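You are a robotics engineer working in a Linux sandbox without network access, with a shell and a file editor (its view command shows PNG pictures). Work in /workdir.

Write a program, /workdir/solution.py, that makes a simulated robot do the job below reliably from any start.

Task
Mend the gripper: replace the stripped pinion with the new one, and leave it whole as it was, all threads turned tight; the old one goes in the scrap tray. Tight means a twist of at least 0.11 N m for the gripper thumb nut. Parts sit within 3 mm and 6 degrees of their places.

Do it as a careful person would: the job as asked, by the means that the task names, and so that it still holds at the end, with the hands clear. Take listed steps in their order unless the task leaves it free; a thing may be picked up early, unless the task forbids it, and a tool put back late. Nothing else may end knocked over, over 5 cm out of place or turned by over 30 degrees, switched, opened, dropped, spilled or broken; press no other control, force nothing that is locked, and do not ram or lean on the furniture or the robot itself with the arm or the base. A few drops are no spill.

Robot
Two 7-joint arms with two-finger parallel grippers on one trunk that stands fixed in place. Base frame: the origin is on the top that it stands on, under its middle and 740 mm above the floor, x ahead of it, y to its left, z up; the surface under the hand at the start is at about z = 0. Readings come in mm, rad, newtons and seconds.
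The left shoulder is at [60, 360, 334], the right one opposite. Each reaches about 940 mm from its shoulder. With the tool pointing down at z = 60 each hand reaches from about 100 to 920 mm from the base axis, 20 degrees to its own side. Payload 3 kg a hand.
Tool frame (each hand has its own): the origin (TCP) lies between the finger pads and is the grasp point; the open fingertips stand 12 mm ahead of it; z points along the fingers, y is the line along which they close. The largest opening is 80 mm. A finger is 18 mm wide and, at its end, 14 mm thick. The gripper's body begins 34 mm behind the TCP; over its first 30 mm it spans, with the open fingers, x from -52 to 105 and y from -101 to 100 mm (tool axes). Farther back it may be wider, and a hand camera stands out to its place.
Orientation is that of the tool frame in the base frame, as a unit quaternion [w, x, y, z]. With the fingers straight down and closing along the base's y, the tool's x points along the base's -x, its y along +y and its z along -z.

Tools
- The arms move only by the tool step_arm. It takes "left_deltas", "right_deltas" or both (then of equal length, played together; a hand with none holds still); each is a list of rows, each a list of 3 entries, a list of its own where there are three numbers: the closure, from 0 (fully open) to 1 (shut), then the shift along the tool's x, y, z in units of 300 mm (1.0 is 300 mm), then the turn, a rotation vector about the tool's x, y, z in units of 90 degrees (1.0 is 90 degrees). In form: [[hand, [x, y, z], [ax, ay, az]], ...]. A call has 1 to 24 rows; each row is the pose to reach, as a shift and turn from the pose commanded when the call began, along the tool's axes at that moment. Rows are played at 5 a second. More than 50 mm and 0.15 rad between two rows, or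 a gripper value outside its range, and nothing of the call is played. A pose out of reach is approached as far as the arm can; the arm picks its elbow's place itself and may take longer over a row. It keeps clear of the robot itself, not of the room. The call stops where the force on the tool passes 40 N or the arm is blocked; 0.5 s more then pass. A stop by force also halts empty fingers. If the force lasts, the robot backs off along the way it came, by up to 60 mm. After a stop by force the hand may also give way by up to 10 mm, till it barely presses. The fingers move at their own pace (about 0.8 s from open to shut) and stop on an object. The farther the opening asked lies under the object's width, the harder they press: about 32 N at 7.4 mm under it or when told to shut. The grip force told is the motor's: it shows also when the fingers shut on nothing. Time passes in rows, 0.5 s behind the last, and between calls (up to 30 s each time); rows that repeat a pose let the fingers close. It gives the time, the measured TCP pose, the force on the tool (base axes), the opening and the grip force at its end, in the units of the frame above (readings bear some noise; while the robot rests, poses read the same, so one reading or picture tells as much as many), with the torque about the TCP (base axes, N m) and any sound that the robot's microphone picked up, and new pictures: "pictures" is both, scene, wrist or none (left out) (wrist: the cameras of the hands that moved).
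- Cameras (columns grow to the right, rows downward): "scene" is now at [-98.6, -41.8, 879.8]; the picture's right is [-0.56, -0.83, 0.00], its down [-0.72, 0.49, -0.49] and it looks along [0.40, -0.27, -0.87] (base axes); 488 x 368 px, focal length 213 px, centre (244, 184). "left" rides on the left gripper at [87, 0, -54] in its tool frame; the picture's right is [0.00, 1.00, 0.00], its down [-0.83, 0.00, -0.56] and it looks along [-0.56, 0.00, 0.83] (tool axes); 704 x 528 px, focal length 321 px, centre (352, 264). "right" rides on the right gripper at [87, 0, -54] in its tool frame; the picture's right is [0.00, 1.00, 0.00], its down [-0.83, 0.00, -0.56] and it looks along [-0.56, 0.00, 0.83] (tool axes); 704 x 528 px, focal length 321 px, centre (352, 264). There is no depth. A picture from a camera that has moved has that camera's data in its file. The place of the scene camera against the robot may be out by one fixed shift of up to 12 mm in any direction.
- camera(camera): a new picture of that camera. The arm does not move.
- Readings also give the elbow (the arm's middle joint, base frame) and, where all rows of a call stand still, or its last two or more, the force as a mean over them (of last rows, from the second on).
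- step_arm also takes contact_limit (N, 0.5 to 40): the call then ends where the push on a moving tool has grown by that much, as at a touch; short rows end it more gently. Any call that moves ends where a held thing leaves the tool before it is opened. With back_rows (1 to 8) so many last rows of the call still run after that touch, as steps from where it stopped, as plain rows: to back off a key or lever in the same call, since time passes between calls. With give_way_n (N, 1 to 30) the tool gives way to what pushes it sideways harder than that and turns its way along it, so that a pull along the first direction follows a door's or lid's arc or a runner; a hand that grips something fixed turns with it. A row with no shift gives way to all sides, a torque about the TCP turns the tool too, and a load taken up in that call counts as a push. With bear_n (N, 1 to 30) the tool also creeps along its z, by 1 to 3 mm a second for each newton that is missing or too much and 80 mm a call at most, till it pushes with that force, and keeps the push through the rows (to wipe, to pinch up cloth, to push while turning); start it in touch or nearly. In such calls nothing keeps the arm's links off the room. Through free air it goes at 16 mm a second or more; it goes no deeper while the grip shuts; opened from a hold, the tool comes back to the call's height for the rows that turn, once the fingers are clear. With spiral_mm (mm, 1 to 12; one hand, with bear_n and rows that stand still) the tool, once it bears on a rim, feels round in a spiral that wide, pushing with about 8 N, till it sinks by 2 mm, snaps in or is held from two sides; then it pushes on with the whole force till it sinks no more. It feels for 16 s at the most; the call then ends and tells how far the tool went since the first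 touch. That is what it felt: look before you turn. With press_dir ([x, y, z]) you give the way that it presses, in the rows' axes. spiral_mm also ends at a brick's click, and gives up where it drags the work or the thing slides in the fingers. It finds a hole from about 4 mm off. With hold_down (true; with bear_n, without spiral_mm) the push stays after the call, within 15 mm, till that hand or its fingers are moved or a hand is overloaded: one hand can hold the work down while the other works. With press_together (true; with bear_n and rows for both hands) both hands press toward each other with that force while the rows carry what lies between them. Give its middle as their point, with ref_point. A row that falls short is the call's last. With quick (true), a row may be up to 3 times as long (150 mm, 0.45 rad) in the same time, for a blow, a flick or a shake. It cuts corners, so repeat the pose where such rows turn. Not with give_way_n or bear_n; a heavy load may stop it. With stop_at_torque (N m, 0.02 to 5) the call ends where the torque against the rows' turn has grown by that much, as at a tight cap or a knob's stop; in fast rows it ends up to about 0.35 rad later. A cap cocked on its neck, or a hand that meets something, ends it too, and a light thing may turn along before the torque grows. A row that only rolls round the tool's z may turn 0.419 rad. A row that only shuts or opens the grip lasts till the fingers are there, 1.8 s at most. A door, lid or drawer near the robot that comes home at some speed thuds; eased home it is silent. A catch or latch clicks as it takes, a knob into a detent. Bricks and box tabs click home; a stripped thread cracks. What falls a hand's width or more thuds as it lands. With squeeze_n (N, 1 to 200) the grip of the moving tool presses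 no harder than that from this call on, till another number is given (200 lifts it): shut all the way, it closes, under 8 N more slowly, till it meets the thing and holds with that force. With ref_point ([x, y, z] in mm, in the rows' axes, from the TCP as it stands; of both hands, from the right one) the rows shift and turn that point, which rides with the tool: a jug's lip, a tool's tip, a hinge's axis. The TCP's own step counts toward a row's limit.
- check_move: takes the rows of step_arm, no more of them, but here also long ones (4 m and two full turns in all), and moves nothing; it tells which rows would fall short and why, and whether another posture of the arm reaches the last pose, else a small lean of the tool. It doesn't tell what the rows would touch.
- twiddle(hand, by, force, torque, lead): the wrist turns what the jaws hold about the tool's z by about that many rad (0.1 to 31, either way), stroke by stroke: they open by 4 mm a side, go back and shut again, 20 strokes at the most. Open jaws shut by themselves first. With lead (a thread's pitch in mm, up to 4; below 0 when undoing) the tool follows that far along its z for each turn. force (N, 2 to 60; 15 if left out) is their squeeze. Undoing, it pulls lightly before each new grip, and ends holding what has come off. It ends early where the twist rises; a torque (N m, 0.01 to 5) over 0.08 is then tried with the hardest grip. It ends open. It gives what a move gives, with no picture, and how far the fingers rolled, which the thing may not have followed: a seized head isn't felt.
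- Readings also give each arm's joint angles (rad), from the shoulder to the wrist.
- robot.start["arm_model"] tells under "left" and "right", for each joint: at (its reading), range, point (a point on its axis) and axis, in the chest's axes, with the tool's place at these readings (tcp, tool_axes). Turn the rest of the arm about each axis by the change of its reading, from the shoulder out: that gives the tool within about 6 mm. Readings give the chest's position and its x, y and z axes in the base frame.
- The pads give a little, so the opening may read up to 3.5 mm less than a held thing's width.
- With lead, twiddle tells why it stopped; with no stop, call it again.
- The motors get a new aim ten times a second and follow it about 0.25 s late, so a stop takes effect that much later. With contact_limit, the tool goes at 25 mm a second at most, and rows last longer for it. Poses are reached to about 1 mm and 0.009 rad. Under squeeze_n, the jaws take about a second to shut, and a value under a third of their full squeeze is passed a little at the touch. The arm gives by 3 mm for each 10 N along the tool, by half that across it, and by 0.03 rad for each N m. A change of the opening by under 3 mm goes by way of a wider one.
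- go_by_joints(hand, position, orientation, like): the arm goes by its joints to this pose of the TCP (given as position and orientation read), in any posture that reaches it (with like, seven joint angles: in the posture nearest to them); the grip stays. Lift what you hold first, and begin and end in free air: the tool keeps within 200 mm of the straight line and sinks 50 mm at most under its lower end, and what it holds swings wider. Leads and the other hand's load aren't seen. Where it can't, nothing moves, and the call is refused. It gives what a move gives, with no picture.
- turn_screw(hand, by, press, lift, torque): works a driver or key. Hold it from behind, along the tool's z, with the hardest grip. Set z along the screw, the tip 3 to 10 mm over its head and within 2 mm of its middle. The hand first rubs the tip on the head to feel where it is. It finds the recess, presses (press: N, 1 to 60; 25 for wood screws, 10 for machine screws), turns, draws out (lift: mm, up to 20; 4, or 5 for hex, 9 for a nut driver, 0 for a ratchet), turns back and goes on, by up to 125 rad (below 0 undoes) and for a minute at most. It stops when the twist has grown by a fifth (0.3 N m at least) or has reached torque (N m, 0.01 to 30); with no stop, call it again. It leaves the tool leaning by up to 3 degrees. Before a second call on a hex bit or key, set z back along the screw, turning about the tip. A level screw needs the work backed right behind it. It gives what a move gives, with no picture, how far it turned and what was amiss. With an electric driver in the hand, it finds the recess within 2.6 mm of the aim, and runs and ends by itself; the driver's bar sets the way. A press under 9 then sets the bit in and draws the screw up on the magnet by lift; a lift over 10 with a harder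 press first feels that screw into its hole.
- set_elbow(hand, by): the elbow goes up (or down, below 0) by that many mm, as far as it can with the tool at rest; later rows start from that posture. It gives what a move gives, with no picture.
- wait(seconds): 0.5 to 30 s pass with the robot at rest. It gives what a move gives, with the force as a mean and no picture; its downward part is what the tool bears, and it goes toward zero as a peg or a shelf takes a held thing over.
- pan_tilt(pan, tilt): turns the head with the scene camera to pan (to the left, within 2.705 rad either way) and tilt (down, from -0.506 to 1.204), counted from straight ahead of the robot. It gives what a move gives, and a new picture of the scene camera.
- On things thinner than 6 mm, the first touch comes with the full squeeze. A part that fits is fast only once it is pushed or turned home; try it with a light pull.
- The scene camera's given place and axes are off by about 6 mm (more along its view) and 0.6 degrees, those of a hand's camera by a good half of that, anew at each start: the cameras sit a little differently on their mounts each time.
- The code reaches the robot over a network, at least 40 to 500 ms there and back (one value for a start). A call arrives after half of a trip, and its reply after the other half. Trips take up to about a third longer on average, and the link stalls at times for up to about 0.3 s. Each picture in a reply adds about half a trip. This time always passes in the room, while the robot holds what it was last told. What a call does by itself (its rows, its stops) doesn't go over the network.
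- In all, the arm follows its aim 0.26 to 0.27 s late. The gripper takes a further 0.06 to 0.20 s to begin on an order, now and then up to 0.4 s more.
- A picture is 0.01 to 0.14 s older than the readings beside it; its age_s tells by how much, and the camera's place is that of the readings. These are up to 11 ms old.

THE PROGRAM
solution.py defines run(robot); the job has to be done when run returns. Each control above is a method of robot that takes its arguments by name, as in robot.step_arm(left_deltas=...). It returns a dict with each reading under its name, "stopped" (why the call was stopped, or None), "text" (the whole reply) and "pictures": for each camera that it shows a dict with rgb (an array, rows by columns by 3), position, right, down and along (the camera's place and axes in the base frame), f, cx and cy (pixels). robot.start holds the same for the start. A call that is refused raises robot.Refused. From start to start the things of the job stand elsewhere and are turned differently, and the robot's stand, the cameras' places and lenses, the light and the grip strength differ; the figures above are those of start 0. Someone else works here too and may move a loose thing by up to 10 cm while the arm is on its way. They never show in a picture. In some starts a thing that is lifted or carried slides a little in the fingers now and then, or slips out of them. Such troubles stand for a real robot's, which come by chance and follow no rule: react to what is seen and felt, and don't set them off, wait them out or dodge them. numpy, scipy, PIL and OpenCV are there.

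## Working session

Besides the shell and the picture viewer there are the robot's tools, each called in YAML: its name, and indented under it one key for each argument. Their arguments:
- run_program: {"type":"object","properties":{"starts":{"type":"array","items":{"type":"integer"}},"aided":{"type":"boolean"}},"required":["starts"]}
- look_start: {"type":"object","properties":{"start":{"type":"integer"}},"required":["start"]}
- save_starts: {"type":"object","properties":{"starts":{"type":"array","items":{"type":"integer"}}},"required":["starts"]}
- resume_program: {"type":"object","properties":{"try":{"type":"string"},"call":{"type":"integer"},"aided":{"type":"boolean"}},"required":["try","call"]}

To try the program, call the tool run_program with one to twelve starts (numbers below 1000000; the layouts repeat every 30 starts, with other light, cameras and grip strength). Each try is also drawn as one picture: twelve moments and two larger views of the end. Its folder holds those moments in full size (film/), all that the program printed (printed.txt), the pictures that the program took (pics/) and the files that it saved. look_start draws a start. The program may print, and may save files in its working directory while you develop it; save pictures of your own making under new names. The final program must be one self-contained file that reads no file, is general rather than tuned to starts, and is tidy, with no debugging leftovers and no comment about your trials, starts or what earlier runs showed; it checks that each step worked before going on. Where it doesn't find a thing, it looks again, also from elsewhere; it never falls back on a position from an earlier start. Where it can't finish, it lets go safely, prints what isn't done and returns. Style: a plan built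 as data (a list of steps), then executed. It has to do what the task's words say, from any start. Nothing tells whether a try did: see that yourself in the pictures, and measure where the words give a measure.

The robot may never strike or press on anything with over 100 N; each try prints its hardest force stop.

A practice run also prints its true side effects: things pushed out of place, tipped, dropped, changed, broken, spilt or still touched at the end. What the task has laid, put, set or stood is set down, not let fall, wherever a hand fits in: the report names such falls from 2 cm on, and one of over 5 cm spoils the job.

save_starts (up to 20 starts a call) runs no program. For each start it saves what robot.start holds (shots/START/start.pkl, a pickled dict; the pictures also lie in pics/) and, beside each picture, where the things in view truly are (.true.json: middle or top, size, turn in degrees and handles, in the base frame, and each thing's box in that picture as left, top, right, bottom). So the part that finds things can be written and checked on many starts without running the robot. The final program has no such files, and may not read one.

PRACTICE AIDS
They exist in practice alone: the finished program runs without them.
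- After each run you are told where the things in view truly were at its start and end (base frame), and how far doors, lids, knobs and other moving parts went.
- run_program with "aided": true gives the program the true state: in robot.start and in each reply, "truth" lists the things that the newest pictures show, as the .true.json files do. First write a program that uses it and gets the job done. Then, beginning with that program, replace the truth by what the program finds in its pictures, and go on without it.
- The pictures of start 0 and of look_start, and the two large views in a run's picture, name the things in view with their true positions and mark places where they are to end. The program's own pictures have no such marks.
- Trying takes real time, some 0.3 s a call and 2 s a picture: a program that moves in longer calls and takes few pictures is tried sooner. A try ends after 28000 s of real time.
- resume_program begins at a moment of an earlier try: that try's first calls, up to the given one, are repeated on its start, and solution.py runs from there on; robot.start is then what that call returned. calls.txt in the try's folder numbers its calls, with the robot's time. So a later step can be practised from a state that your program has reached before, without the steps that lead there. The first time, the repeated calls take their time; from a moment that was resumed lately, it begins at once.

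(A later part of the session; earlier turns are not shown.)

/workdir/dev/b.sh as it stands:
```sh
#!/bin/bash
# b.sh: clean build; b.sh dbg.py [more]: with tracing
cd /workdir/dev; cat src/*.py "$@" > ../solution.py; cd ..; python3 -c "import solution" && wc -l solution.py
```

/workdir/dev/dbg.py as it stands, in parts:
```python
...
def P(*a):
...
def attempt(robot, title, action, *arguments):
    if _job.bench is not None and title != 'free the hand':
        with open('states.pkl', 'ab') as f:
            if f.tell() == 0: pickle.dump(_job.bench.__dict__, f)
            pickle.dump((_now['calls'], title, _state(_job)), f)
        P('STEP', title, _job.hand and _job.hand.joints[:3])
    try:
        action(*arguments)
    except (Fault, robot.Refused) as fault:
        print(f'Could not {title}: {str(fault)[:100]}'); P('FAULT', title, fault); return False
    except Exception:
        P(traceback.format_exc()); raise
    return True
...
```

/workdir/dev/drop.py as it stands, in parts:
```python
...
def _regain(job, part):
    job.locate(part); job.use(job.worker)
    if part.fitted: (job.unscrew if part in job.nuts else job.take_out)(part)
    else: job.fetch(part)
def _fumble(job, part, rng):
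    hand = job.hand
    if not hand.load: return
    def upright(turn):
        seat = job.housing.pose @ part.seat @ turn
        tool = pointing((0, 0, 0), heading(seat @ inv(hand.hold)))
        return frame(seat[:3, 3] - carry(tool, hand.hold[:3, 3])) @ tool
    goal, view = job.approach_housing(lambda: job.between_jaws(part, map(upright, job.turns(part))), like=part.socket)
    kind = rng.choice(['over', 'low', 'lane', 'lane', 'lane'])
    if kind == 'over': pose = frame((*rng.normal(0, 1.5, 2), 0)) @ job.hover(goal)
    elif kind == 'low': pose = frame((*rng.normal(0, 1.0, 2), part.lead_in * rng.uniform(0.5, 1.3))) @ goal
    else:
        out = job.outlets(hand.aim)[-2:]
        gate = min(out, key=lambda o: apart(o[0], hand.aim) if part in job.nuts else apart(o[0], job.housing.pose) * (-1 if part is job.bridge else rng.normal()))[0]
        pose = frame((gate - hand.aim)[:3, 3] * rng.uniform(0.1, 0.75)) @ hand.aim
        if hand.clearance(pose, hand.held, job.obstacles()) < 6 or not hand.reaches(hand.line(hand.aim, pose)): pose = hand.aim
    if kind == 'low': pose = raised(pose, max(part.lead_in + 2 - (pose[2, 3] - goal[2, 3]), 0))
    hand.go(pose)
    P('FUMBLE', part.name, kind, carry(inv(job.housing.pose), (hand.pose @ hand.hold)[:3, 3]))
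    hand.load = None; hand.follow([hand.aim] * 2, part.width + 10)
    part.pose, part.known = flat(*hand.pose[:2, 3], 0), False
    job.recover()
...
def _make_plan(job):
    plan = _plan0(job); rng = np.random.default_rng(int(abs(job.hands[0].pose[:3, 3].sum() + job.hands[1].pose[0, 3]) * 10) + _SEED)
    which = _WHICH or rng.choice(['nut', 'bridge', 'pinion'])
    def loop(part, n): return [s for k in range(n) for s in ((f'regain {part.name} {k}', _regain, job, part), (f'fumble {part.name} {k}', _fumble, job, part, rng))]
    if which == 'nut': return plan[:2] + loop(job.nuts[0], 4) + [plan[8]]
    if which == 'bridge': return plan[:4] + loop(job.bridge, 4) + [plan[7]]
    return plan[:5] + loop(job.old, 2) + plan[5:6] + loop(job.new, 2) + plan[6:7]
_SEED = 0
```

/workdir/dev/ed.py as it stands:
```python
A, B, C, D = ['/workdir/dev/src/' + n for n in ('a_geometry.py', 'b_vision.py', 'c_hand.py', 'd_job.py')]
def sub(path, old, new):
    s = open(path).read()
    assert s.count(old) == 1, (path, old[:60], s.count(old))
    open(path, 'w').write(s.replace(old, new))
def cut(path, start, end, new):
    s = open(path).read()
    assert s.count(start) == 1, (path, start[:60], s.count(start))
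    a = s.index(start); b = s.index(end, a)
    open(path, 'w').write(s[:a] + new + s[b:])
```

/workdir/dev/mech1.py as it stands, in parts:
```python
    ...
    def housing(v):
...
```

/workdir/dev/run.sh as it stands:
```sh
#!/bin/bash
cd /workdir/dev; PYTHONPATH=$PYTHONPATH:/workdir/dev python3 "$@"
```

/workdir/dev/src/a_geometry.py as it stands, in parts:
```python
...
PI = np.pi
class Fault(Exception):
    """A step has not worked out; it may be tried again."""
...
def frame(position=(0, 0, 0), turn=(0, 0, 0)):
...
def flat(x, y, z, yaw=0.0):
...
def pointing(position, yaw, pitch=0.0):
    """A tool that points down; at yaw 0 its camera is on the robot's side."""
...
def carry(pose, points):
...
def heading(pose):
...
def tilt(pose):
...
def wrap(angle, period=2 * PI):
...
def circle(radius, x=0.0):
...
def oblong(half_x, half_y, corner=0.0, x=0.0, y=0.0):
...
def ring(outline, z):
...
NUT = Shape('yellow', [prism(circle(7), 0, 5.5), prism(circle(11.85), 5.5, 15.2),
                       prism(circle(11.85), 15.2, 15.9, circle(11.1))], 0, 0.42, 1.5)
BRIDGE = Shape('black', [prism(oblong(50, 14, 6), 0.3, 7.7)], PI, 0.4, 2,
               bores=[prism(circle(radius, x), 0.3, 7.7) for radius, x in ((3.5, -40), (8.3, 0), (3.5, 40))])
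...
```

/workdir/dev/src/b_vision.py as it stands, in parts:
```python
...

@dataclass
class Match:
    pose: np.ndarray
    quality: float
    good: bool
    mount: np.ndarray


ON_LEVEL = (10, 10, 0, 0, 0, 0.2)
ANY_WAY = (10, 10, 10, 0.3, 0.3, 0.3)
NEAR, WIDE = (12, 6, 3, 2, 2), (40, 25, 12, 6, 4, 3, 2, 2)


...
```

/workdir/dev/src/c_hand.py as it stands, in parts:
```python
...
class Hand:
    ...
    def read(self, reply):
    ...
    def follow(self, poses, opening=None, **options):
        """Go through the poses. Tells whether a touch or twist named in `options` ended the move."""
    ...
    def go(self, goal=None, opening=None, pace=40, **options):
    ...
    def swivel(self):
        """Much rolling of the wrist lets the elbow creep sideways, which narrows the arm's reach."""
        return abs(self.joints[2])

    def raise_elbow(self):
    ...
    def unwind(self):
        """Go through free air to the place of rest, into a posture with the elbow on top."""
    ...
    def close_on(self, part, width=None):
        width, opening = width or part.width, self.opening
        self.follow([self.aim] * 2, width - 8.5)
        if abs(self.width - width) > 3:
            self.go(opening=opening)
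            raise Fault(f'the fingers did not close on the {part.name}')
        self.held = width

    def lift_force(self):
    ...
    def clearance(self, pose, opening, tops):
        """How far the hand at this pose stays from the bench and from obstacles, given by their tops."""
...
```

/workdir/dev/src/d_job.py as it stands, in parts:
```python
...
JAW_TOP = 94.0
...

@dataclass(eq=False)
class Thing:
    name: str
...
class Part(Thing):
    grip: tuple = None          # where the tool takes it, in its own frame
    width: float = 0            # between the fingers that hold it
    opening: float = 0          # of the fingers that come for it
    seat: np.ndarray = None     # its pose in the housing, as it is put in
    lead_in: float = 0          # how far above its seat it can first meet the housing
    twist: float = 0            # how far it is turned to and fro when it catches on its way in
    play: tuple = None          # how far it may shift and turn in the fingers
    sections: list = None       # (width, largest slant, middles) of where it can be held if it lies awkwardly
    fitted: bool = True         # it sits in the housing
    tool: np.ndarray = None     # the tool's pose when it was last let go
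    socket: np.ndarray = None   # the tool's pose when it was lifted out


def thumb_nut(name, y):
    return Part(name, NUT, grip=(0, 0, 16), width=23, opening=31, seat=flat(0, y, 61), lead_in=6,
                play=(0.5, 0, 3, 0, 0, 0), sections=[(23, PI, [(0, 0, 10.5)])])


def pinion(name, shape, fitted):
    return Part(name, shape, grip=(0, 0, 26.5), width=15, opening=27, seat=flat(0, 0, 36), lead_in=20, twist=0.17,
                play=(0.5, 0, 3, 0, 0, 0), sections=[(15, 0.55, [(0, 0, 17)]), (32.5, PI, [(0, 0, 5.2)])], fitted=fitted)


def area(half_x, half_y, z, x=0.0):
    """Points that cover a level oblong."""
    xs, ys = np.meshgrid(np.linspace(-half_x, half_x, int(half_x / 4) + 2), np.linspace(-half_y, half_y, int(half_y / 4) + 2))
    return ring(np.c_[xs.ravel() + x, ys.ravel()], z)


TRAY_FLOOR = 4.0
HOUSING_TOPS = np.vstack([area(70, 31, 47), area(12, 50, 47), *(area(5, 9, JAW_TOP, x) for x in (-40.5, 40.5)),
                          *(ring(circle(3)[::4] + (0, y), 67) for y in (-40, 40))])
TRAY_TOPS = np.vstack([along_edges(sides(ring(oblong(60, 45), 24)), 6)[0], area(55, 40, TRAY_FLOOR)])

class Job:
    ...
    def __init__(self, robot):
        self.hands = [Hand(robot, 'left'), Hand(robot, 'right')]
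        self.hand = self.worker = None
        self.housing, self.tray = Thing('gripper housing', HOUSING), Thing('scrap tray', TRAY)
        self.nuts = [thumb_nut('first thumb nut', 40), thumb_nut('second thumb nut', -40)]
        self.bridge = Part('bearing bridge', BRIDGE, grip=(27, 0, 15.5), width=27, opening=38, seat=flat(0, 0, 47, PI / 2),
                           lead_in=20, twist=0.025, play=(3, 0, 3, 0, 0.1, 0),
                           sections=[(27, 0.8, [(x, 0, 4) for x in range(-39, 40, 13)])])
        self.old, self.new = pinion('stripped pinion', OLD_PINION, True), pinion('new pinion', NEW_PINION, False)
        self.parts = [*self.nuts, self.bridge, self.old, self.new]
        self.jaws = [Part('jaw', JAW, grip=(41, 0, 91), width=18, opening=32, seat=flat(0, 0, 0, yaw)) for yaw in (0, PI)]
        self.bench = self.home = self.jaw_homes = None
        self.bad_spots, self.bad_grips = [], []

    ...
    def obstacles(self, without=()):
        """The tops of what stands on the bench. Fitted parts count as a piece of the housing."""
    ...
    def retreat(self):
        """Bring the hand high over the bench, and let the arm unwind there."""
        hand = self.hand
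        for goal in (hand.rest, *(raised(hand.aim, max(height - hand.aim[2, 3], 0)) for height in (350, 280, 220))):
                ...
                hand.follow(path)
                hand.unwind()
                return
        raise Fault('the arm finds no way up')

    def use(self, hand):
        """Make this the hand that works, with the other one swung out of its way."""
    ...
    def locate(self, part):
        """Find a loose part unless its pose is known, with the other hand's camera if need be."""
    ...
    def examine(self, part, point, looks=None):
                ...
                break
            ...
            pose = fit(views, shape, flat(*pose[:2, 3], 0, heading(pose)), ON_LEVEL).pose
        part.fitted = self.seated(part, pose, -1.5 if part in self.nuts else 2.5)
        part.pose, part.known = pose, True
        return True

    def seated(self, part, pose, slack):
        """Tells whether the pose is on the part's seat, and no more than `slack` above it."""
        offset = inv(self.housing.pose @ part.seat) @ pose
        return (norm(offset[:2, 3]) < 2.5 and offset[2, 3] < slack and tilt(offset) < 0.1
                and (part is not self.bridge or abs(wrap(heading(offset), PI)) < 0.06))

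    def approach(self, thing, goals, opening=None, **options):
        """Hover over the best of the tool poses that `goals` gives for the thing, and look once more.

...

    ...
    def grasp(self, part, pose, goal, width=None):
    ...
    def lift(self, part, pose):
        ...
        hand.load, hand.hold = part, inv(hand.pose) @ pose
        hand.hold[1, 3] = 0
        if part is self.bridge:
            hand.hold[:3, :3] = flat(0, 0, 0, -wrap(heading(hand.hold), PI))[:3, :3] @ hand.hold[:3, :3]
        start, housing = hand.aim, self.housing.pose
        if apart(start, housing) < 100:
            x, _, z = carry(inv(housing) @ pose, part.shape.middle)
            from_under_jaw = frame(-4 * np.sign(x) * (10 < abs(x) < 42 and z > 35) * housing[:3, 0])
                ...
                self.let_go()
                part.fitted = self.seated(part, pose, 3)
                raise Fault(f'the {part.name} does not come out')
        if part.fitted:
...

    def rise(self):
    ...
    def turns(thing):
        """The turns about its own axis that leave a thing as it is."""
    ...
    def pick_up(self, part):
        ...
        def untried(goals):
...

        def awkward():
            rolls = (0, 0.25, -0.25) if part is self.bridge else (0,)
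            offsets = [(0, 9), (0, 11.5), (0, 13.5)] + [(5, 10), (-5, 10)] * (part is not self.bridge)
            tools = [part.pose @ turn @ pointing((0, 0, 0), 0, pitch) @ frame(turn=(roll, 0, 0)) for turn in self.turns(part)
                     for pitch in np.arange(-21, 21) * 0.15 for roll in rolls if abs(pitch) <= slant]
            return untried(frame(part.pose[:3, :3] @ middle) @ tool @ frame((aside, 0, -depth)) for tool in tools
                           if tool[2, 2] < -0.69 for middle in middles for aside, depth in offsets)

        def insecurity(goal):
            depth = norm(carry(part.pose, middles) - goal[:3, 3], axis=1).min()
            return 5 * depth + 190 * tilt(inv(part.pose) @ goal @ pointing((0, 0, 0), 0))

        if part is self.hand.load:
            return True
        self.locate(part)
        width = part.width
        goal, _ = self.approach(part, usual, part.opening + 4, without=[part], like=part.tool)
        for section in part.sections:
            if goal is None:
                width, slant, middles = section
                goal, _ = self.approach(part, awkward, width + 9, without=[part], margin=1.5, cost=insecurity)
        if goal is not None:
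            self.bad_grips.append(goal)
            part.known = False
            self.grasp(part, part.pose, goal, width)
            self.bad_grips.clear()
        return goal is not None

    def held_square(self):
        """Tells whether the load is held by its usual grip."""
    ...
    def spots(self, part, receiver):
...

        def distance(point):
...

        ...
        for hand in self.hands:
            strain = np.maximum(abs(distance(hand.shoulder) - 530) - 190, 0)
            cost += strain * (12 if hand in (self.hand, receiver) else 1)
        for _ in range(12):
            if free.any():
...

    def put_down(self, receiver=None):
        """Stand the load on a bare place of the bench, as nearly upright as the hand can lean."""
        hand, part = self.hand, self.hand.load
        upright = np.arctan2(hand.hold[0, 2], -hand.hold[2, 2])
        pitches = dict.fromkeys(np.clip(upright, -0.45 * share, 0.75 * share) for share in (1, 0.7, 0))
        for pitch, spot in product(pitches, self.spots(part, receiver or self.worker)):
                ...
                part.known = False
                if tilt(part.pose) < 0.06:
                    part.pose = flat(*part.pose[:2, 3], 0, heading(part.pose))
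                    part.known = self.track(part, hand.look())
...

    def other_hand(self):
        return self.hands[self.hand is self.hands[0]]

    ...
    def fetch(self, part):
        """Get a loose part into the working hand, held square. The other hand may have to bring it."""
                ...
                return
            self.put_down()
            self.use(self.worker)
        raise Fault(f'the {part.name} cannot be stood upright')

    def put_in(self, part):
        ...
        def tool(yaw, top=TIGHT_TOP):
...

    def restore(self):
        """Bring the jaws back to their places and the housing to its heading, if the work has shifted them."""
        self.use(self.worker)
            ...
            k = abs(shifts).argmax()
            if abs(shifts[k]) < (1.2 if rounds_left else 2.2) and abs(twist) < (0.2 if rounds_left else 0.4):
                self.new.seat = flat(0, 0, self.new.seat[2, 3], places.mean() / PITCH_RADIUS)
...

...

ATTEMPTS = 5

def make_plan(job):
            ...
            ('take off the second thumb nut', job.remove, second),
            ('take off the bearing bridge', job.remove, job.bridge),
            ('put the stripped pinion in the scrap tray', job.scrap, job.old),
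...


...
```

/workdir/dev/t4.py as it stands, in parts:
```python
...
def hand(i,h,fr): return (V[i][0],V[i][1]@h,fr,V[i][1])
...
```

View /tmp/m1.png

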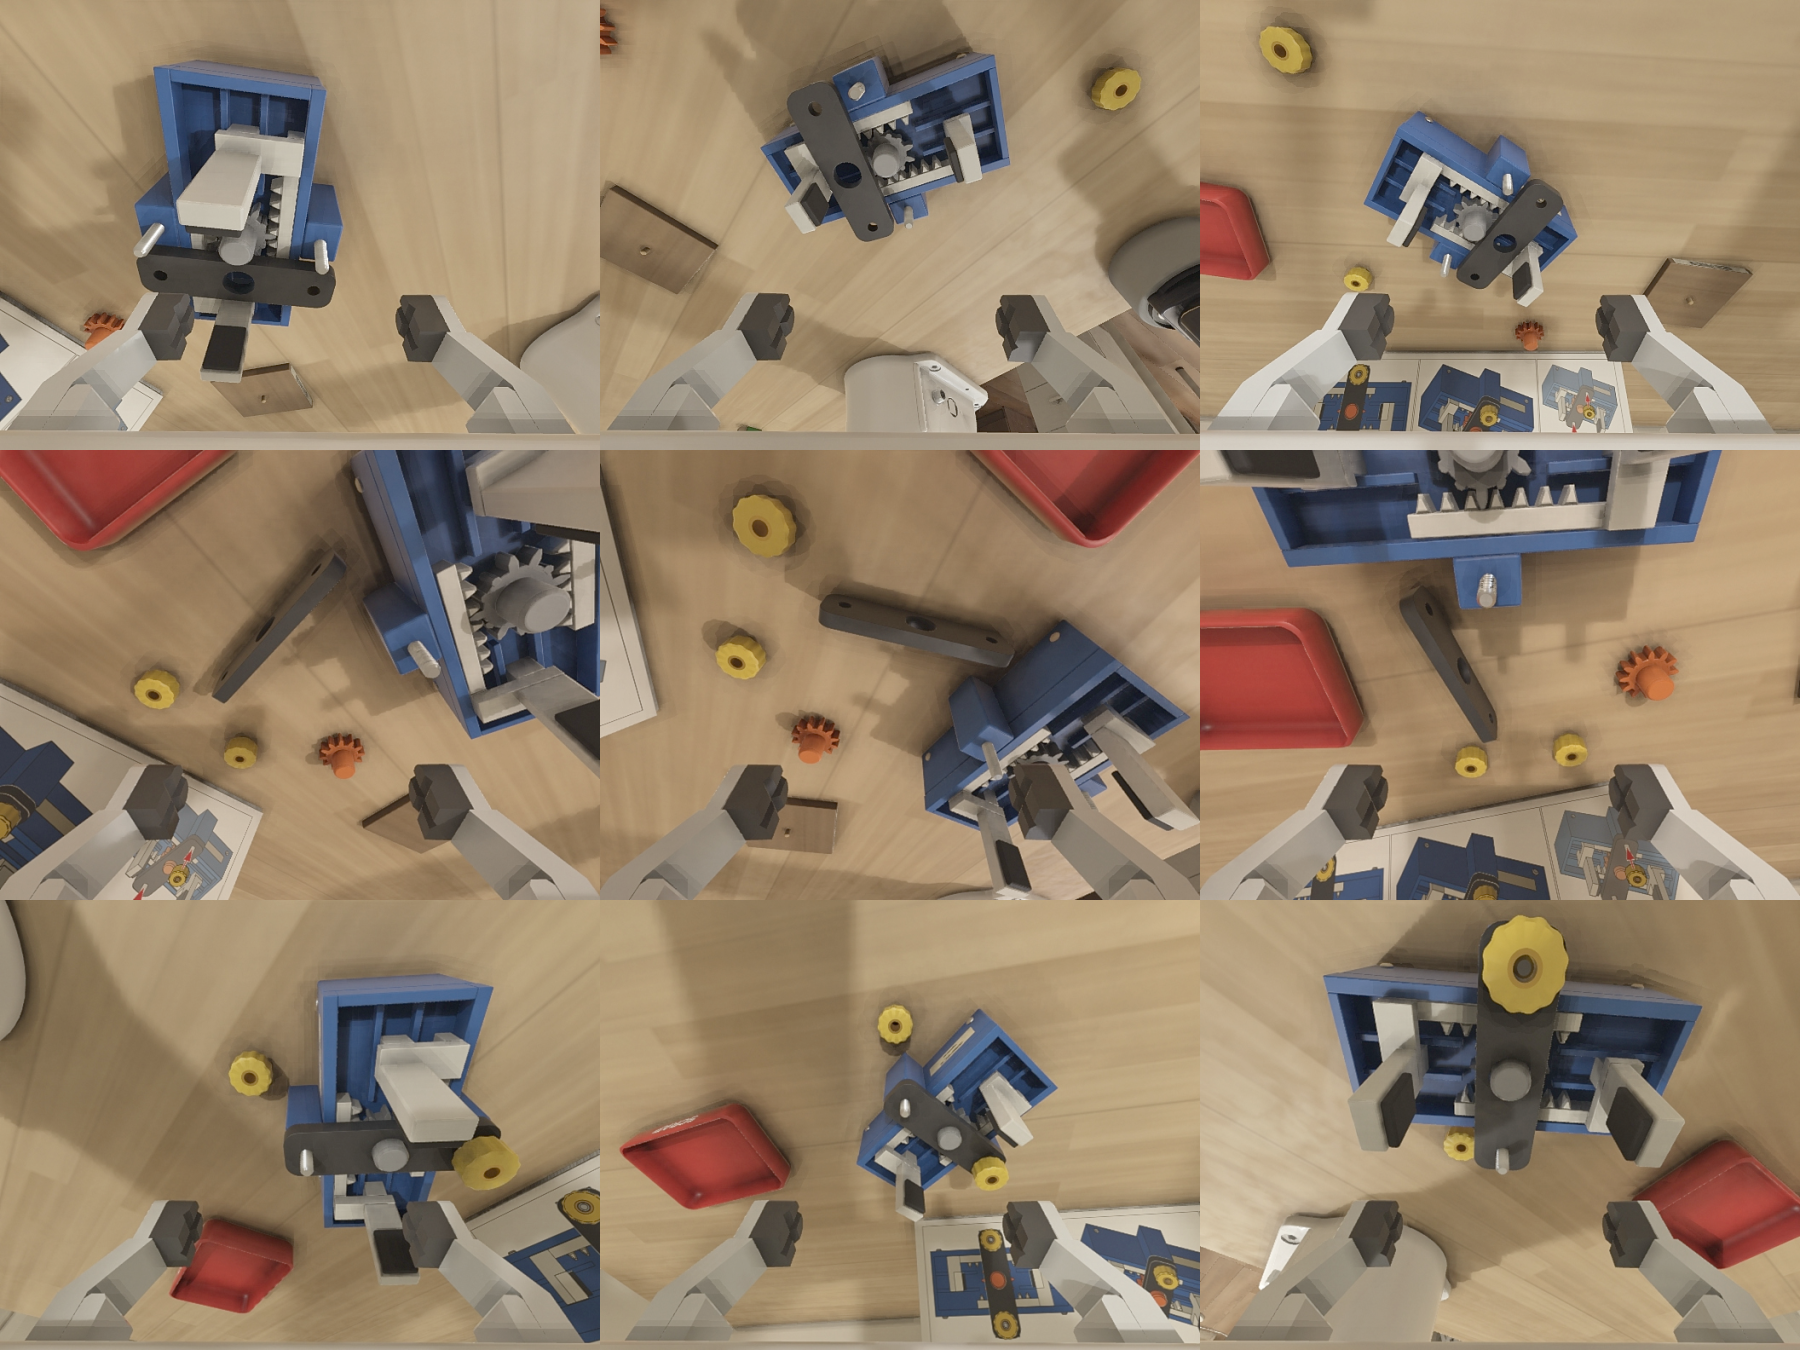

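```bash
cd /workdir/dev; cp -r src src_032; cat > e37.py <<'E'
from ed import *
sub(D, "@dataclass(eq=False)\nclass Part(Thing):", '''@dataclass
class Section:
    """Where a part can be held if it lies awkwardly."""
    width: float
    middles: list
    slant: float = PI           # how far the fingers may slant from its axis
    rolls: tuple = (0,)         # how the line along which they close may be turned about its length
    asides: tuple = (0,)        # how far off their middle they may take it


@dataclass(eq=False)
class Part(Thing):''')
sub(D, "    sections: list = None       # (width, largest slant, middles) of where it can be held if it lies awkwardly\n",
       "    sections: list = None\n")
cut(D, "def thumb_nut(name, y):", "def area(", '''def thumb_nut(name, y):
    return Part(name, NUT, grip=(0, 0, 16), width=23, opening=31, seat=flat(0, y, 61), lead_in=6,
                play=(0.5, 0, 3, 0, 0, 0), sections=[Section(23, [(0, 0, 10.5)], asides=(0, 5, -5))])


def pinion(name, shape, fitted):
    hub, gear = Section(15, [(0, 0, 17)], slant=0.55), Section(30, [(0, 0, 5.2)], asides=(0, 5, -5))
    return Part(name, shape, grip=(0, 0, 26.5), width=15, opening=27, seat=flat(0, 0, 36), lead_in=20, twist=0.17,
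                play=(0.5, 0, 3, 0, 0, 0), sections=[hub, gear], fitted=fitted)


def bearing_bridge():
    middles = [(x, 0, 4) for x in range(-40, 41, 4)]
    sections = [Section(27, middles, 0.8, (0, 0.25, -0.25)), Section(8, middles[::2], 0.8, (1.3, 1.57, 1.84, -1.3, -1.57, -1.84))]
    return Part('bearing bridge', BRIDGE, grip=(27, 0, 15.5), width=27, opening=35, seat=flat(0, 0, 47, PI / 2),
                lead_in=20, twist=0.025, play=(3, 0, 3, 0, 0.1, 0), sections=sections)


''')
cut(D, "        self.bridge = Part('bearing bridge'", "        self.old, self.new", "        self.bridge = bearing_bridge()\n")
cut(D, "def area(half_x", "TRAY_TOPS =", '''def area(half_x, half_y, z, x=0.0, y=0.0):
    """Points that cover a level oblong."""
    xs, ys = np.meshgrid(*(np.linspace(-half, half, int(half / 4) + 2) for half in (half_x, half_y)))
    return ring(np.c_[xs.ravel() + x, ys.ravel() + y], z)


TRAY_FLOOR = 4.0
JAW_AND_STUD = np.vstack([area(5, 9, JAW_TOP, 40.5), area(7.5, 17, 53, 44.5, -8.5), ring(circle(3)[::4] + (0, 40), 67)])
HOUSING_TOPS = np.vstack([area(70, 31, 47), area(12, 50, 47), JAW_AND_STUD, JAW_AND_STUD * (-1, -1, 1)])
''')
cut(D, "        part.fitted = self.seated(", "        part.pose, part.known = pose, True", '''        offset = inv(self.housing.pose @ part.seat) @ pose
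        part.fitted = (norm(offset[:2, 3]) < 2.5 and offset[2, 3] < 2.5 and tilt(offset) < 0.1
                       and (part is not self.bridge or abs(wrap(heading(offset), PI)) < 0.06))
''')
cut(D, "    def seated(self", "    def approach(self", "")
sub(D, "                part.fitted = self.seated(part, pose, 3)\n", "")
cut(D, "        hand.hold[1, 3] = 0\n", "        start, housing = hand.aim", '''        if part is self.bridge:
            across = hand.hold[:3, 1 + abs(hand.hold[1, 1:3]).argmax()]
            hand.hold[:3, :3] = frame(turn=np.cross(across, (0, np.sign(across[1]), 0)))[:3, :3] @ hand.hold[:3, :3]
        hand.hold[1, 3] -= carry(hand.hold, part.shape.middle)[1]
''')
cut(D, "        def awkward():", "        if goal is not None:\n            self.bad_grips.append", '''        def awkward():
            tools = [part.pose @ turn @ frame(turn=(roll, 0, 0)) @ pointing((0, 0, 0), 0, pitch) for turn in self.turns(part)
                     for pitch in np.arange(-21, 21) * 0.15 for roll in section.rolls if abs(pitch) <= section.slant]
            offsets = [(aside, 0, -depth) for aside in section.asides for depth in ((10,) if aside else (9, 11.5, 13.5))]
            return untried(frame(part.pose[:3, :3] @ middle) @ tool @ frame(offset) for tool in tools
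                           if tool[2, 2] < -0.69 for middle in section.middles for offset in offsets)

        def insecurity(goal):
            depth = norm(carry(part.pose, section.middles) - goal[:3, 3], axis=1).min()
            return 5 * depth + 190 * tilt(inv(part.pose) @ goal @ pointing((0, 0, 0), 0)) * (len(section.rolls) < 4)

        if part is self.hand.load:
            return True
        self.locate(part)
        width = part.width
        goal, _ = self.approach(part, usual, part.opening + 4, without=[part], like=part.tool)
        for section in part.sections:
            if goal is None:
                width = section.width
                goal, _ = self.approach(part, awkward, 1.15 * width + 7, without=[part], margin=1.5, cost=insecurity)
''')
sub(D, """            return 5 * depth + 190 * tilt(inv(part.pose) @ goal @ pointing((0, 0, 0), 0)) * (len(section.rolls) < 4)
""", """            slant = tilt(inv(part.pose) @ goal @ pointing((0, 0, 0), 0))
            return 5 * depth + 190 * abs(slant - abs(section.rolls[0]))
""")
sub(D, "(1.3, 1.57, 1.84, -1.3, -1.57, -1.84))]", "(1.57, 1.3, 1.84, -1.57, -1.3, -1.84))]")
sub(D, "            self.grasp(part, part.pose, goal, width)\n", "            self.grasp(part, part.pose, goal, width)\n")
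sub(D, """            strain = np.maximum(abs(distance(hand.shoulder) - 530) - 190, 0)
            cost += strain * (12 if hand in (self.hand, receiver) else 1)
""", """            cost += 10 * np.maximum(340 - distance(hand.shoulder), 0)
            cost += (10 if hand in (self.hand, receiver) else 1) * np.maximum(distance(hand.shoulder) - 720, 0)
""")
sub(D, """        upright = np.arctan2(hand.hold[0, 2], -hand.hold[2, 2])
""", """        length, _, axis = hand.hold[:3, :3].T
        upright = np.arctan(length[2] / length[0]) if part is self.bridge else np.arctan2(axis[0], -axis[2])
""")
sub(D, """                if tilt(part.pose) < 0.06:
                    part.pose = flat(""", """                if abs(axis[1]) > 0.7:
                    self.topple(part)
                elif tilt(part.pose) < 0.06:
                    part.pose = flat(""")
sub(D, "    def other_hand(self):", '''    def topple(self, part):
        """Tip over a part that has just been stood on its edge."""
        for aside in (0, 33):
            self.hand.go(part.tool @ frame((0, aside, 0)), 50, pace=5, contact_limit=5)
        self.rise()

    def other_hand(self):''')
sub(D, """                return
            self.put_down()
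            self.use(self.worker)
""", """                return
            if tilt(part.pose) < 0.01:
                self.bad_spots.append(part.pose)
            self.put_down()
            self.use(self.worker)
""")
sub(D, """                hand.unwind()
                return
        raise Fault('the arm finds no way up')
""", """                break
        else:
            if hand.aim[2, 3] < 65 or hand.clearance(hand.aim, hand.opening, self.obstacles()) < 20:
                raise Fault('the arm finds no way up')
        hand.unwind()
""")
sub(D, """    def restore(self):
""", """    def restore(self, slack=1.2):
""")
sub(D, "< (1.2 if rounds_left else 2.2) and", "< slack + (not rounds_left) and")
sub(D, """            ('take off the bearing bridge',""", """            ('keep the jaws clear of the bridge', job.restore, 2.5),
            ('take off the bearing bridge',""")
sub(D, "ATTEMPTS = 5", "ATTEMPTS = 7")
sub(C, """        self.follow([self.aim] * 2, width - 8.5)
        if abs(self.width - width) > 3:
""", """        self.follow([self.aim] * 2, max(width - 8.5, 0))
        if abs(self.width - width) > max(3, 0.18 * width):
""")
sub(C, "        self.held = width\n", "        self.held = self.width\n")
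sub(C, "        return abs(self.joints[2])\n", "        return max(abs(self.joints[2]), abs(self.joints[4]) - 0.4)\n")
E
./run.sh e37.py; python3 - <<'E'
s=open('drop.py').read()
s=s.replace("[plan[8]]","[plan[9]]").replace("plan[:4] + loop(job.bridge, 4) + [plan[7]]","plan[:5] + loop(job.bridge, 4) + [plan[8]]").replace("plan[:5] + loop(job.old, 2) + plan[5:6] + loop(job.new, 2) + plan[6:7]","plan[:6] + loop(job.old, 2) + plan[6:7] + loop(job.new, 2) + plan[7:8]")
s=s.replace("    else: job.fetch(part)","    else: (job.seize if part is job.old else job.fetch)(part)")
s=s.replace("    if not hand.load: return\n","    if not hand.load: return\n    if not job.held_square(): return\n")
open('drop.py','w').write(s)
s=open('dbg.py').read()
s=s.replace("P('FAULT', title, fault)","P('FAULT', title, fault, _job.hand and _job.hand.joints)").replace("'mesh', ","'mesh', 'topple', ")
open('dbg.py','w').write(s)
E
./b.sh dbg.py drop.py; for r in 0 1 5 6 9 10 12; do echo $r $(grep "STEP regain\|STEP put the" ../runs/032_start$r/out.txt | awk '{print $2,$4,$(NF-3)}' | uniq | head -5); done
```

```text
1774 solution.py
0 c33 regain 0 c159 regain 1 c218 regain 2 c248 regain 2 c321 regain 3
1 c392 regain 0 c421 regain 1 c501 regain 1 c534 regain 1 c577 regain 1
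5 c298 regain 0 c330 regain 1
6 c278 regain 0 c306 regain 1 c345 regain 1 c380 regain 2 c416 regain 2
9 c285 regain 0 c313 regain 1 c337 regain 1 c362 regain 1 c398 regain 1
10 c277 regain 0 c304 regain 1 c406 regain 2 c568 regain 2 c716 regain 2
12 c33 regain 0 c157 regain 1 c223 regain 1 c250 regain 1 c412 regain 1Traceback (most recent call last):
  File "/workdir/dev/e37.py", line 46, in <module>
    cut(D, "        part.fitted = self.seated(", "        part.pose, part.known = pose, True", '''        offset = inv(self.housing.pose @ part.seat) @ pose
    ~~~^^^^^^^^^^^^^^^^^^^^^^^^^^^^^^^^^^^^^^^^^^^^^^^^^^^^^^^^^^^^^^^^^^^^^^^^^^^^^^^^^^^^^^^^^^^^^^^^^^^^^^^^^^^^^^^^^^^^^^^^^^^^^^^^^^^^^^^^^^^^^^^^^^^^^
            part.fitted = (norm(offset[:2, 3]) < 2.5 and offset[2, 3] < 2.5 and tilt(offset) < 0.1
            ^^^^^^^^^^^^^^^^^^^^^^^^^^^^^^^^^^^^^^^^^^^^^^^^^^^^^^^^^^^^^^^^^^^^^^^^^^^^^^^^^^^^^^
                           and (part is not self.bridge or abs(wrap(heading(offset), PI)) < 0.06))
                           ^^^^^^^^^^^^^^^^^^^^^^^^^^^^^^^^^^^^^^^^^^^^^^^^^^^^^^^^^^^^^^^^^^^^^^^
    ''')
    ^^^^
  File "/workdir/dev/ed.py", line 8, in cut
    assert s.count(start) == 1, (path, start[:60], s.count(start))
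           ^^^^^^^^^^^^^^^^^^^
AssertionError: ('/workdir/dev/src/d_job.py', '        part.fitted = self.seated(', 2)
```

```bash
cd /workdir/dev; ls; cat e37.py
```

```text
b.sh
base.py
cal0.py
cal007.pkl
data.py
dbg.py
dims.py
dr.sh
drop.py
e30.py
e31.py
e32.py
e33.py
e34.py
e35.py
e36.py
e37.py
ed.py
exp1.py
exp2.py
feat.py
hand.py
mech1.py
mech2.py
mech3.py
mont.py
o.sh
r.py
run.sh
shapes.py
sm.py
src
src_014
src_017
src_029
src_030
src_032
t.py
t1.py
t10.py
t11.py
t12.py
t14.py
t2.py
t2x.py
t3.py
t30.py
t4.py
t40.py
t41.py
t42.py
t43.py
t44.py
t45.py
t46.py
t47.py
t5.py
t6.py
t7.py
t8.py
t9.py
tools.py
v.py
vis.py
vis0.py
x1.py
x2.py
x3.py
x4.py
x5.py
from ed import *
sub(D, "@dataclass(eq=False)\nclass Part(Thing):", '''@dataclass
class Section:
    """Where a part can be held if it lies awkwardly."""
    width: float
    middles: list
    slant: float = PI           # how far the fingers may slant from its axis
    rolls: tuple = (0,)         # how the line along which they close may be turned about its length
    asides: tuple = (0,)        # how far off their middle they may take it


@dataclass(eq=False)
class Part(Thing):''')
sub(D, "    sections: list = None       # (width, largest slant, middles) of where it can be held if it lies awkwardly\n",
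       "    sections: list = None\n")
cut(D, "def thumb_nut(name, y):", "def area(", '''def thumb_nut(name, y):
    return Part(name, NUT, grip=(0, 0, 16), width=23, opening=31, seat=flat(0, y, 61), lead_in=6,
                play=(0.5, 0, 3, 0, 0, 0), sections=[Section(23, [(0, 0, 10.5)], asides=(0, 5, -5))])


def pinion(name, shape, fitted):
    hub, gear = Section(15, [(0, 0, 17)], slant=0.55), Section(30, [(0, 0, 5.2)], asides=(0, 5, -5))
    return Part(name, shape, grip=(0, 0, 26.5), width=15, opening=27, seat=flat(0, 0, 36), lead_in=20, twist=0.17,
                play=(0.5, 0, 3, 0, 0, 0), sections=[hub, gear], fitted=fitted)


def bearing_bridge():
    middles = [(x, 0, 4) for x in range(-40, 41, 4)]
    sections = [Section(27, middles, 0.8, (0, 0.25, -0.25)), Section(8, middles[::2], 0.8, (1.3, 1.57, 1.84, -1.3, -1.57, -1.84))]
    return Part('bearing bridge', BRIDGE, grip=(27, 0, 15.5), width=27, opening=35, seat=flat(0, 0, 47, PI / 2),
                lead_in=20, twist=0.025, play=(3, 0, 3, 0, 0.1, 0), sections=sections)


''')
cut(D, "        self.bridge = Part('bearing bridge'", "        self.old, self.new", "        self.bridge = bearing_bridge()\n")
cut(D, "def area(half_x", "TRAY_TOPS =", '''def area(half_x, half_y, z, x=0.0, y=0.0):
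    """Points that cover a level oblong."""
    xs, ys = np.meshgrid(*(np.linspace(-half, half, int(half / 4) + 2) for half in (half_x, half_y)))
    return ring(np.c_[xs.ravel() + x, ys.ravel() + y], z)


TRAY_FLOOR = 4.0
JAW_AND_STUD = np.vstack([area(5, 9, JAW_TOP, 40.5), area(7.5, 17, 53, 44.5, -8.5), ring(circle(3)[::4] + (0, 40), 67)])
HOUSING_TOPS = np.vstack([area(70, 31, 47), area(12, 50, 47), JAW_AND_STUD, JAW_AND_STUD * (-1, -1, 1)])
''')
cut(D, "        part.fitted = self.seated(", "        part.pose, part.known = pose, True", '''        offset = inv(self.housing.pose @ part.seat) @ pose
        part.fitted = (norm(offset[:2, 3]) < 2.5 and offset[2, 3] < 2.5 and tilt(offset) < 0.1
                       and (part is not self.bridge or abs(wrap(heading(offset), PI)) < 0.06))
''')
cut(D, "    def seated(self", "    def approach(self", "")
sub(D, "                part.fitted = self.seated(part, pose, 3)\n", "")
cut(D, "        hand.hold[1, 3] = 0\n", "        start, housing = hand.aim", '''        if part is self.bridge:
            across = hand.hold[:3, 1 + abs(hand.hold[1, 1:3]).argmax()]
            hand.hold[:3, :3] = frame(turn=np.cross(across, (0, np.sign(across[1]), 0)))[:3, :3] @ hand.hold[:3, :3]
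        hand.hold[1, 3] -= carry(hand.hold, part.shape.middle)[1]
''')
cut(D, "        def awkward():", "        if goal is not None:\n            self.bad_grips.append", '''        def awkward():
            tools = [part.pose @ turn @ frame(turn=(roll, 0, 0)) @ pointing((0, 0, 0), 0, pitch) for turn in self.turns(part)
                     for pitch in np.arange(-21, 21) * 0.15 for roll in section.rolls if abs(pitch) <= section.slant]
            offsets = [(aside, 0, -depth) for aside in section.asides for depth in ((10,) if aside else (9, 11.5, 13.5))]
            return untried(frame(part.pose[:3, :3] @ middle) @ tool @ frame(offset) for tool in tools
                           if tool[2, 2] < -0.69 for middle in section.middles for offset in offsets)

        def insecurity(goal):
            depth = norm(carry(part.pose, section.middles) - goal[:3, 3], axis=1).min()
            return 5 * depth + 190 * tilt(inv(part.pose) @ goal @ pointing((0, 0, 0), 0)) * (len(section.rolls) < 4)

        if part is self.hand.load:
            return True
        self.locate(part)
        width = part.width
        goal, _ = self.approach(part, usual, part.opening + 4, without=[part], like=part.tool)
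        for section in part.sections:
            if goal is None:
                width = section.width
                goal, _ = self.approach(part, awkward, 1.15 * width + 7, without=[part], margin=1.5, cost=insecurity)
''')
sub(D, """            return 5 * depth + 190 * tilt(inv(part.pose) @ goal @ pointing((0, 0, 0), 0)) * (len(section.rolls) < 4)
""", """            slant = tilt(inv(part.pose) @ goal @ pointing((0, 0, 0), 0))
            return 5 * depth + 190 * abs(slant - abs(section.rolls[0]))
""")
sub(D, "(1.3, 1.57, 1.84, -1.3, -1.57, -1.84))]", "(1.57, 1.3, 1.84, -1.57, -1.3, -1.84))]")
sub(D, "            self.grasp(part, part.pose, goal, width)\n", "            self.grasp(part, part.pose, goal, width)\n")
sub(D, """            strain = np.maximum(abs(distance(hand.shoulder) - 530) - 190, 0)
            cost += strain * (12 if hand in (self.hand, receiver) else 1)
""", """            cost += 10 * np.maximum(340 - distance(hand.shoulder), 0)
            cost += (10 if hand in (self.hand, receiver) else 1) * np.maximum(distance(hand.shoulder) - 720, 0)
""")
sub(D, """        upright = np.arctan2(hand.hold[0, 2], -hand.hold[2, 2])
""", """        length, _, axis = hand.hold[:3, :3].T
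        upright = np.arctan(length[2] / length[0]) if part is self.bridge else np.arctan2(axis[0], -axis[2])
""")
sub(D, """                if tilt(part.pose) < 0.06:
                    part.pose = flat(""", """                if abs(axis[1]) > 0.7:
                    self.topple(part)
                elif tilt(part.pose) < 0.06:
                    part.pose = flat(""")
sub(D, "    def other_hand(self):", '''    def topple(self, part):
        """Tip over a part that has just been stood on its edge."""
        for aside in (0, 33):
            self.hand.go(part.tool @ frame((0, aside, 0)), 50, pace=5, contact_limit=5)
        self.rise()

    def other_hand(self):''')
sub(D, """                return
            self.put_down()
            self.use(self.worker)
""", """                return
            if tilt(part.pose) < 0.01:
                self.bad_spots.append(part.pose)
            self.put_down()
            self.use(self.worker)
""")
sub(D, """                hand.unwind()
                return
        raise Fault('the arm finds no way up')
""", """                break
        else:
            if hand.aim[2, 3] < 65 or hand.clearance(hand.aim, hand.opening, self.obstacles()) < 20:
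                raise Fault('the arm finds no way up')
        hand.unwind()
""")
sub(D, """    def restore(self):
""", """    def restore(self, slack=1.2):
""")
sub(D, "< (1.2 if rounds_left else 2.2) and", "< slack + (not rounds_left) and")
sub(D, """            ('take off the bearing bridge',""", """            ('keep the jaws clear of the bridge', job.restore, 2.5),
            ('take off the bearing bridge',""")
sub(D, "ATTEMPTS = 5", "ATTEMPTS = 7")
sub(C, """        self.follow([self.aim] * 2, width - 8.5)
        if abs(self.width - width) > 3:
""", """        self.follow([self.aim] * 2, max(width - 8.5, 0))
        if abs(self.width - width) > max(3, 0.18 * width):
""")
sub(C, "        self.held = width\n", "        self.held = self.width\n")
sub(C, "        return abs(self.joints[2])\n", "        return max(abs(self.joints[2]), abs(self.joints[4]) - 0.4)\n")
```

```bash
cd /workdir/dev; wc -l src_032/*; cat ed.py b.sh run.sh; cat src_032/a_geometry.py
```

```text
  151 src_032/a_geometry.py
  282 src_032/b_vision.py
  266 src_032/c_hand.py
  863 src_032/d_job.py
 1562 total
A, B, C, D = ['/workdir/dev/src/' + n for n in ('a_geometry.py', 'b_vision.py', 'c_hand.py', 'd_job.py')]
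def sub(path, old, new):
    s = open(path).read()
    assert s.count(old) == 1, (path, old[:60], s.count(old))
    open(path, 'w').write(s.replace(old, new))
def cut(path, start, end, new):
    s = open(path).read()
    assert s.count(start) == 1, (path, start[:60], s.count(start))
    a = s.index(start); b = s.index(end, a)
    open(path, 'w').write(s[:a] + new + s[b:])
#!/bin/bash
# b.sh: clean build; b.sh dbg.py [more]: with tracing
cd /workdir/dev; cat src/*.py "$@" > ../solution.py; cd ..; python3 -c "import solution" && wc -l solution.py
#!/bin/bash
cd /workdir/dev; PYTHONPATH=$PYTHONPATH:/workdir/dev python3 "$@"
"""Mend the gripper on the bench: put the new pinion in place of the stripped one.

The hand cameras find the things by colour and measure them by fitting their outlines.
Lengths are in mm and angles in rad; a pose is a 4 x 4 matrix in the base frame.
"""
from dataclasses import dataclass
from functools import cache
from itertools import chain, islice, product

import cv2
import numpy as np
from numpy.linalg import inv, norm
from scipy import ndimage
from scipy.optimize import least_squares
from scipy.spatial.transform import Rotation

PI = np.pi


class Fault(Exception):
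    """A step has not worked out; it may be tried again."""


class Halt(Fault):
    """The arm has stopped short of its aim."""


# ---------------------------------------------------------------- Poses

def frame(position=(0, 0, 0), turn=(0, 0, 0)):
    pose = np.eye(4)
    pose[:3, :3] = Rotation.from_rotvec(turn).as_matrix()
    pose[:3, 3] = position
    return pose


def flat(x, y, z, yaw=0.0):
    return frame((x, y, z), (0, 0, yaw))


def pointing(position, yaw, pitch=0.0):
    """A tool that points down; at yaw 0 its camera is on the robot's side."""
    return flat(*position, yaw) @ frame(turn=(0, PI + pitch, 0))


def raised(pose, by):
    return frame((0, 0, by)) @ pose


def drawn_back(tool, by):
    return tool @ frame((0, 0, -by))


def carry(pose, points):
    return np.asarray(points, float) @ pose[:3, :3].T + pose[:3, 3]


def heading(pose):
    return np.arctan2(-pose[0, 1], pose[1, 1])


def tilt(pose):
    return np.arccos(np.clip(pose[2, 2], -1, 1))


def rotvec(pose):
    return Rotation.from_matrix(pose[:3, :3]).as_rotvec()


def apart(a, b):
    return norm(a[:2, 3] - b[:2, 3])


def alike(a, b, shift, turn):
    return norm(a[:3, 3] - b[:3, 3]) < shift and norm(rotvec(inv(a) @ b)) < turn


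def wrap(angle, period=2 * PI):
    return (angle + period / 2) % period - period / 2


# ---------------------------------------------------------------- Shapes

def circle(radius, x=0.0):
    angles = np.arange(24) * PI / 12
    return np.c_[x + radius * np.cos(angles), radius * np.sin(angles)]


def oblong(half_x, half_y, corner=0.0, x=0.0, y=0.0):
    arc = np.linspace(0, PI / 2, 5) if corner else np.zeros(1)
    return np.vstack([np.c_[x + sx * (half_x - corner) + corner * np.cos(arc + k * PI / 2),
                            y + sy * (half_y - corner) + corner * np.sin(arc + k * PI / 2)]
                      for k, (sx, sy) in enumerate(((1, 1), (-1, 1), (-1, -1), (1, -1)))])


def ring(outline, z):
    return np.c_[outline, np.full(len(outline), z)]


def prism(outline, low, high, upper=None):
    return np.stack([ring(outline, low), ring(outline if upper is None else upper, high)])


def sides(corners):
    return list(zip(corners, np.roll(corners, 1, 0)))


def along_edges(edges, spacing):
    """Points along the edges, and the edges' direction at each."""
    points, tangents = [], []
    for a, b in edges:
        n = int(np.ceil(norm(b - a) / spacing))
        points += [a + (b - a) * (i + 0.5) / n for i in range(n)]
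        tangents += [(b - a) / norm(b - a)] * n
    return np.array(points), np.array(tangents)


class Shape:
    """A thing's looks: convex solids of one colour, with bores through them and sharp rims on them.

    It looks the same again after a turn by `period` (0: round). `fair` is the share of its
    outline that a picture has to bear out.
    """

    def __init__(self, colour, solids, period, fair, spacing, bores=(), rims=()):
        self.colour, self.solids, self.bores, self.period, self.fair = colour, solids, bores, period, fair
        self.edges = along_edges([edge for low, high in [*solids, *bores]
                                  for edge in [*zip(low, high), *sides(low), *sides(high)]], spacing)
        self.rims = along_edges([edge for rim in rims for edge in sides(rim)], spacing) if rims else None
        self.points = self.edges[0]
        self.height = self.points[:, 2].max()
        self.middle = np.array([0, 0, self.height / 2])
        self.radius = norm(self.points[:, :2], axis=1).max()
        self.yaws = np.arange(0, period, PI / 12) if period else [0.0]


TOOTH = np.array([[12.2, -2.05], [14.5, -1.85], [17.3, -0.65], [17.3, 0.65], [14.5, 1.85], [12.2, 2.05]])
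GEAR = [prism(circle(12.8), 1, 9.5), prism(circle(7.9), 9.5, 23), prism(circle(7.9), 23, 24.1, circle(6.8)),
        *(carry(flat(0, 0, 0, k * PI / 6), prism(TOOTH, 1, 9.5)) for k in range(12))]
NEW_PINION = Shape('orange', GEAR, PI / 6, 0.55, 1.2)
OLD_PINION = Shape('grey', GEAR, PI / 6, 0.4, 1.2)
OLD_PINION_AMONG_RACKS = Shape('dim', GEAR, PI / 6, 0.15, 1.2)
NUT = Shape('yellow', [prism(circle(7), 0, 5.5), prism(circle(11.85), 5.5, 15.2),
                       prism(circle(11.85), 15.2, 15.9, circle(11.1))], 0, 0.42, 1.5)
BRIDGE = Shape('black', [prism(oblong(50, 14, 6), 0.3, 7.7)], PI, 0.4, 2,
               bores=[prism(circle(radius, x), 0.3, 7.7) for radius, x in ((3.5, -40), (8.3, 0), (3.5, 40))])
HOUSING = Shape('blue', [prism(oblong(69.6, 30.5), 0.2, 47), prism(oblong(11.6, 49.5), 0.2, 47)], PI, 0.33, 3,
                rims=[ring(oblong(69.8, 30.6), 47), ring(oblong(66, 25.4), 47)])
JAW = Shape('white', [prism(oblong(4, 9, x=42), 93.5, 94)], 2 * PI, 0.42, 1)
TRAY = Shape('red', [prism(oblong(60, 45, 10), 0, 24)], PI, 0.25, 3)
```

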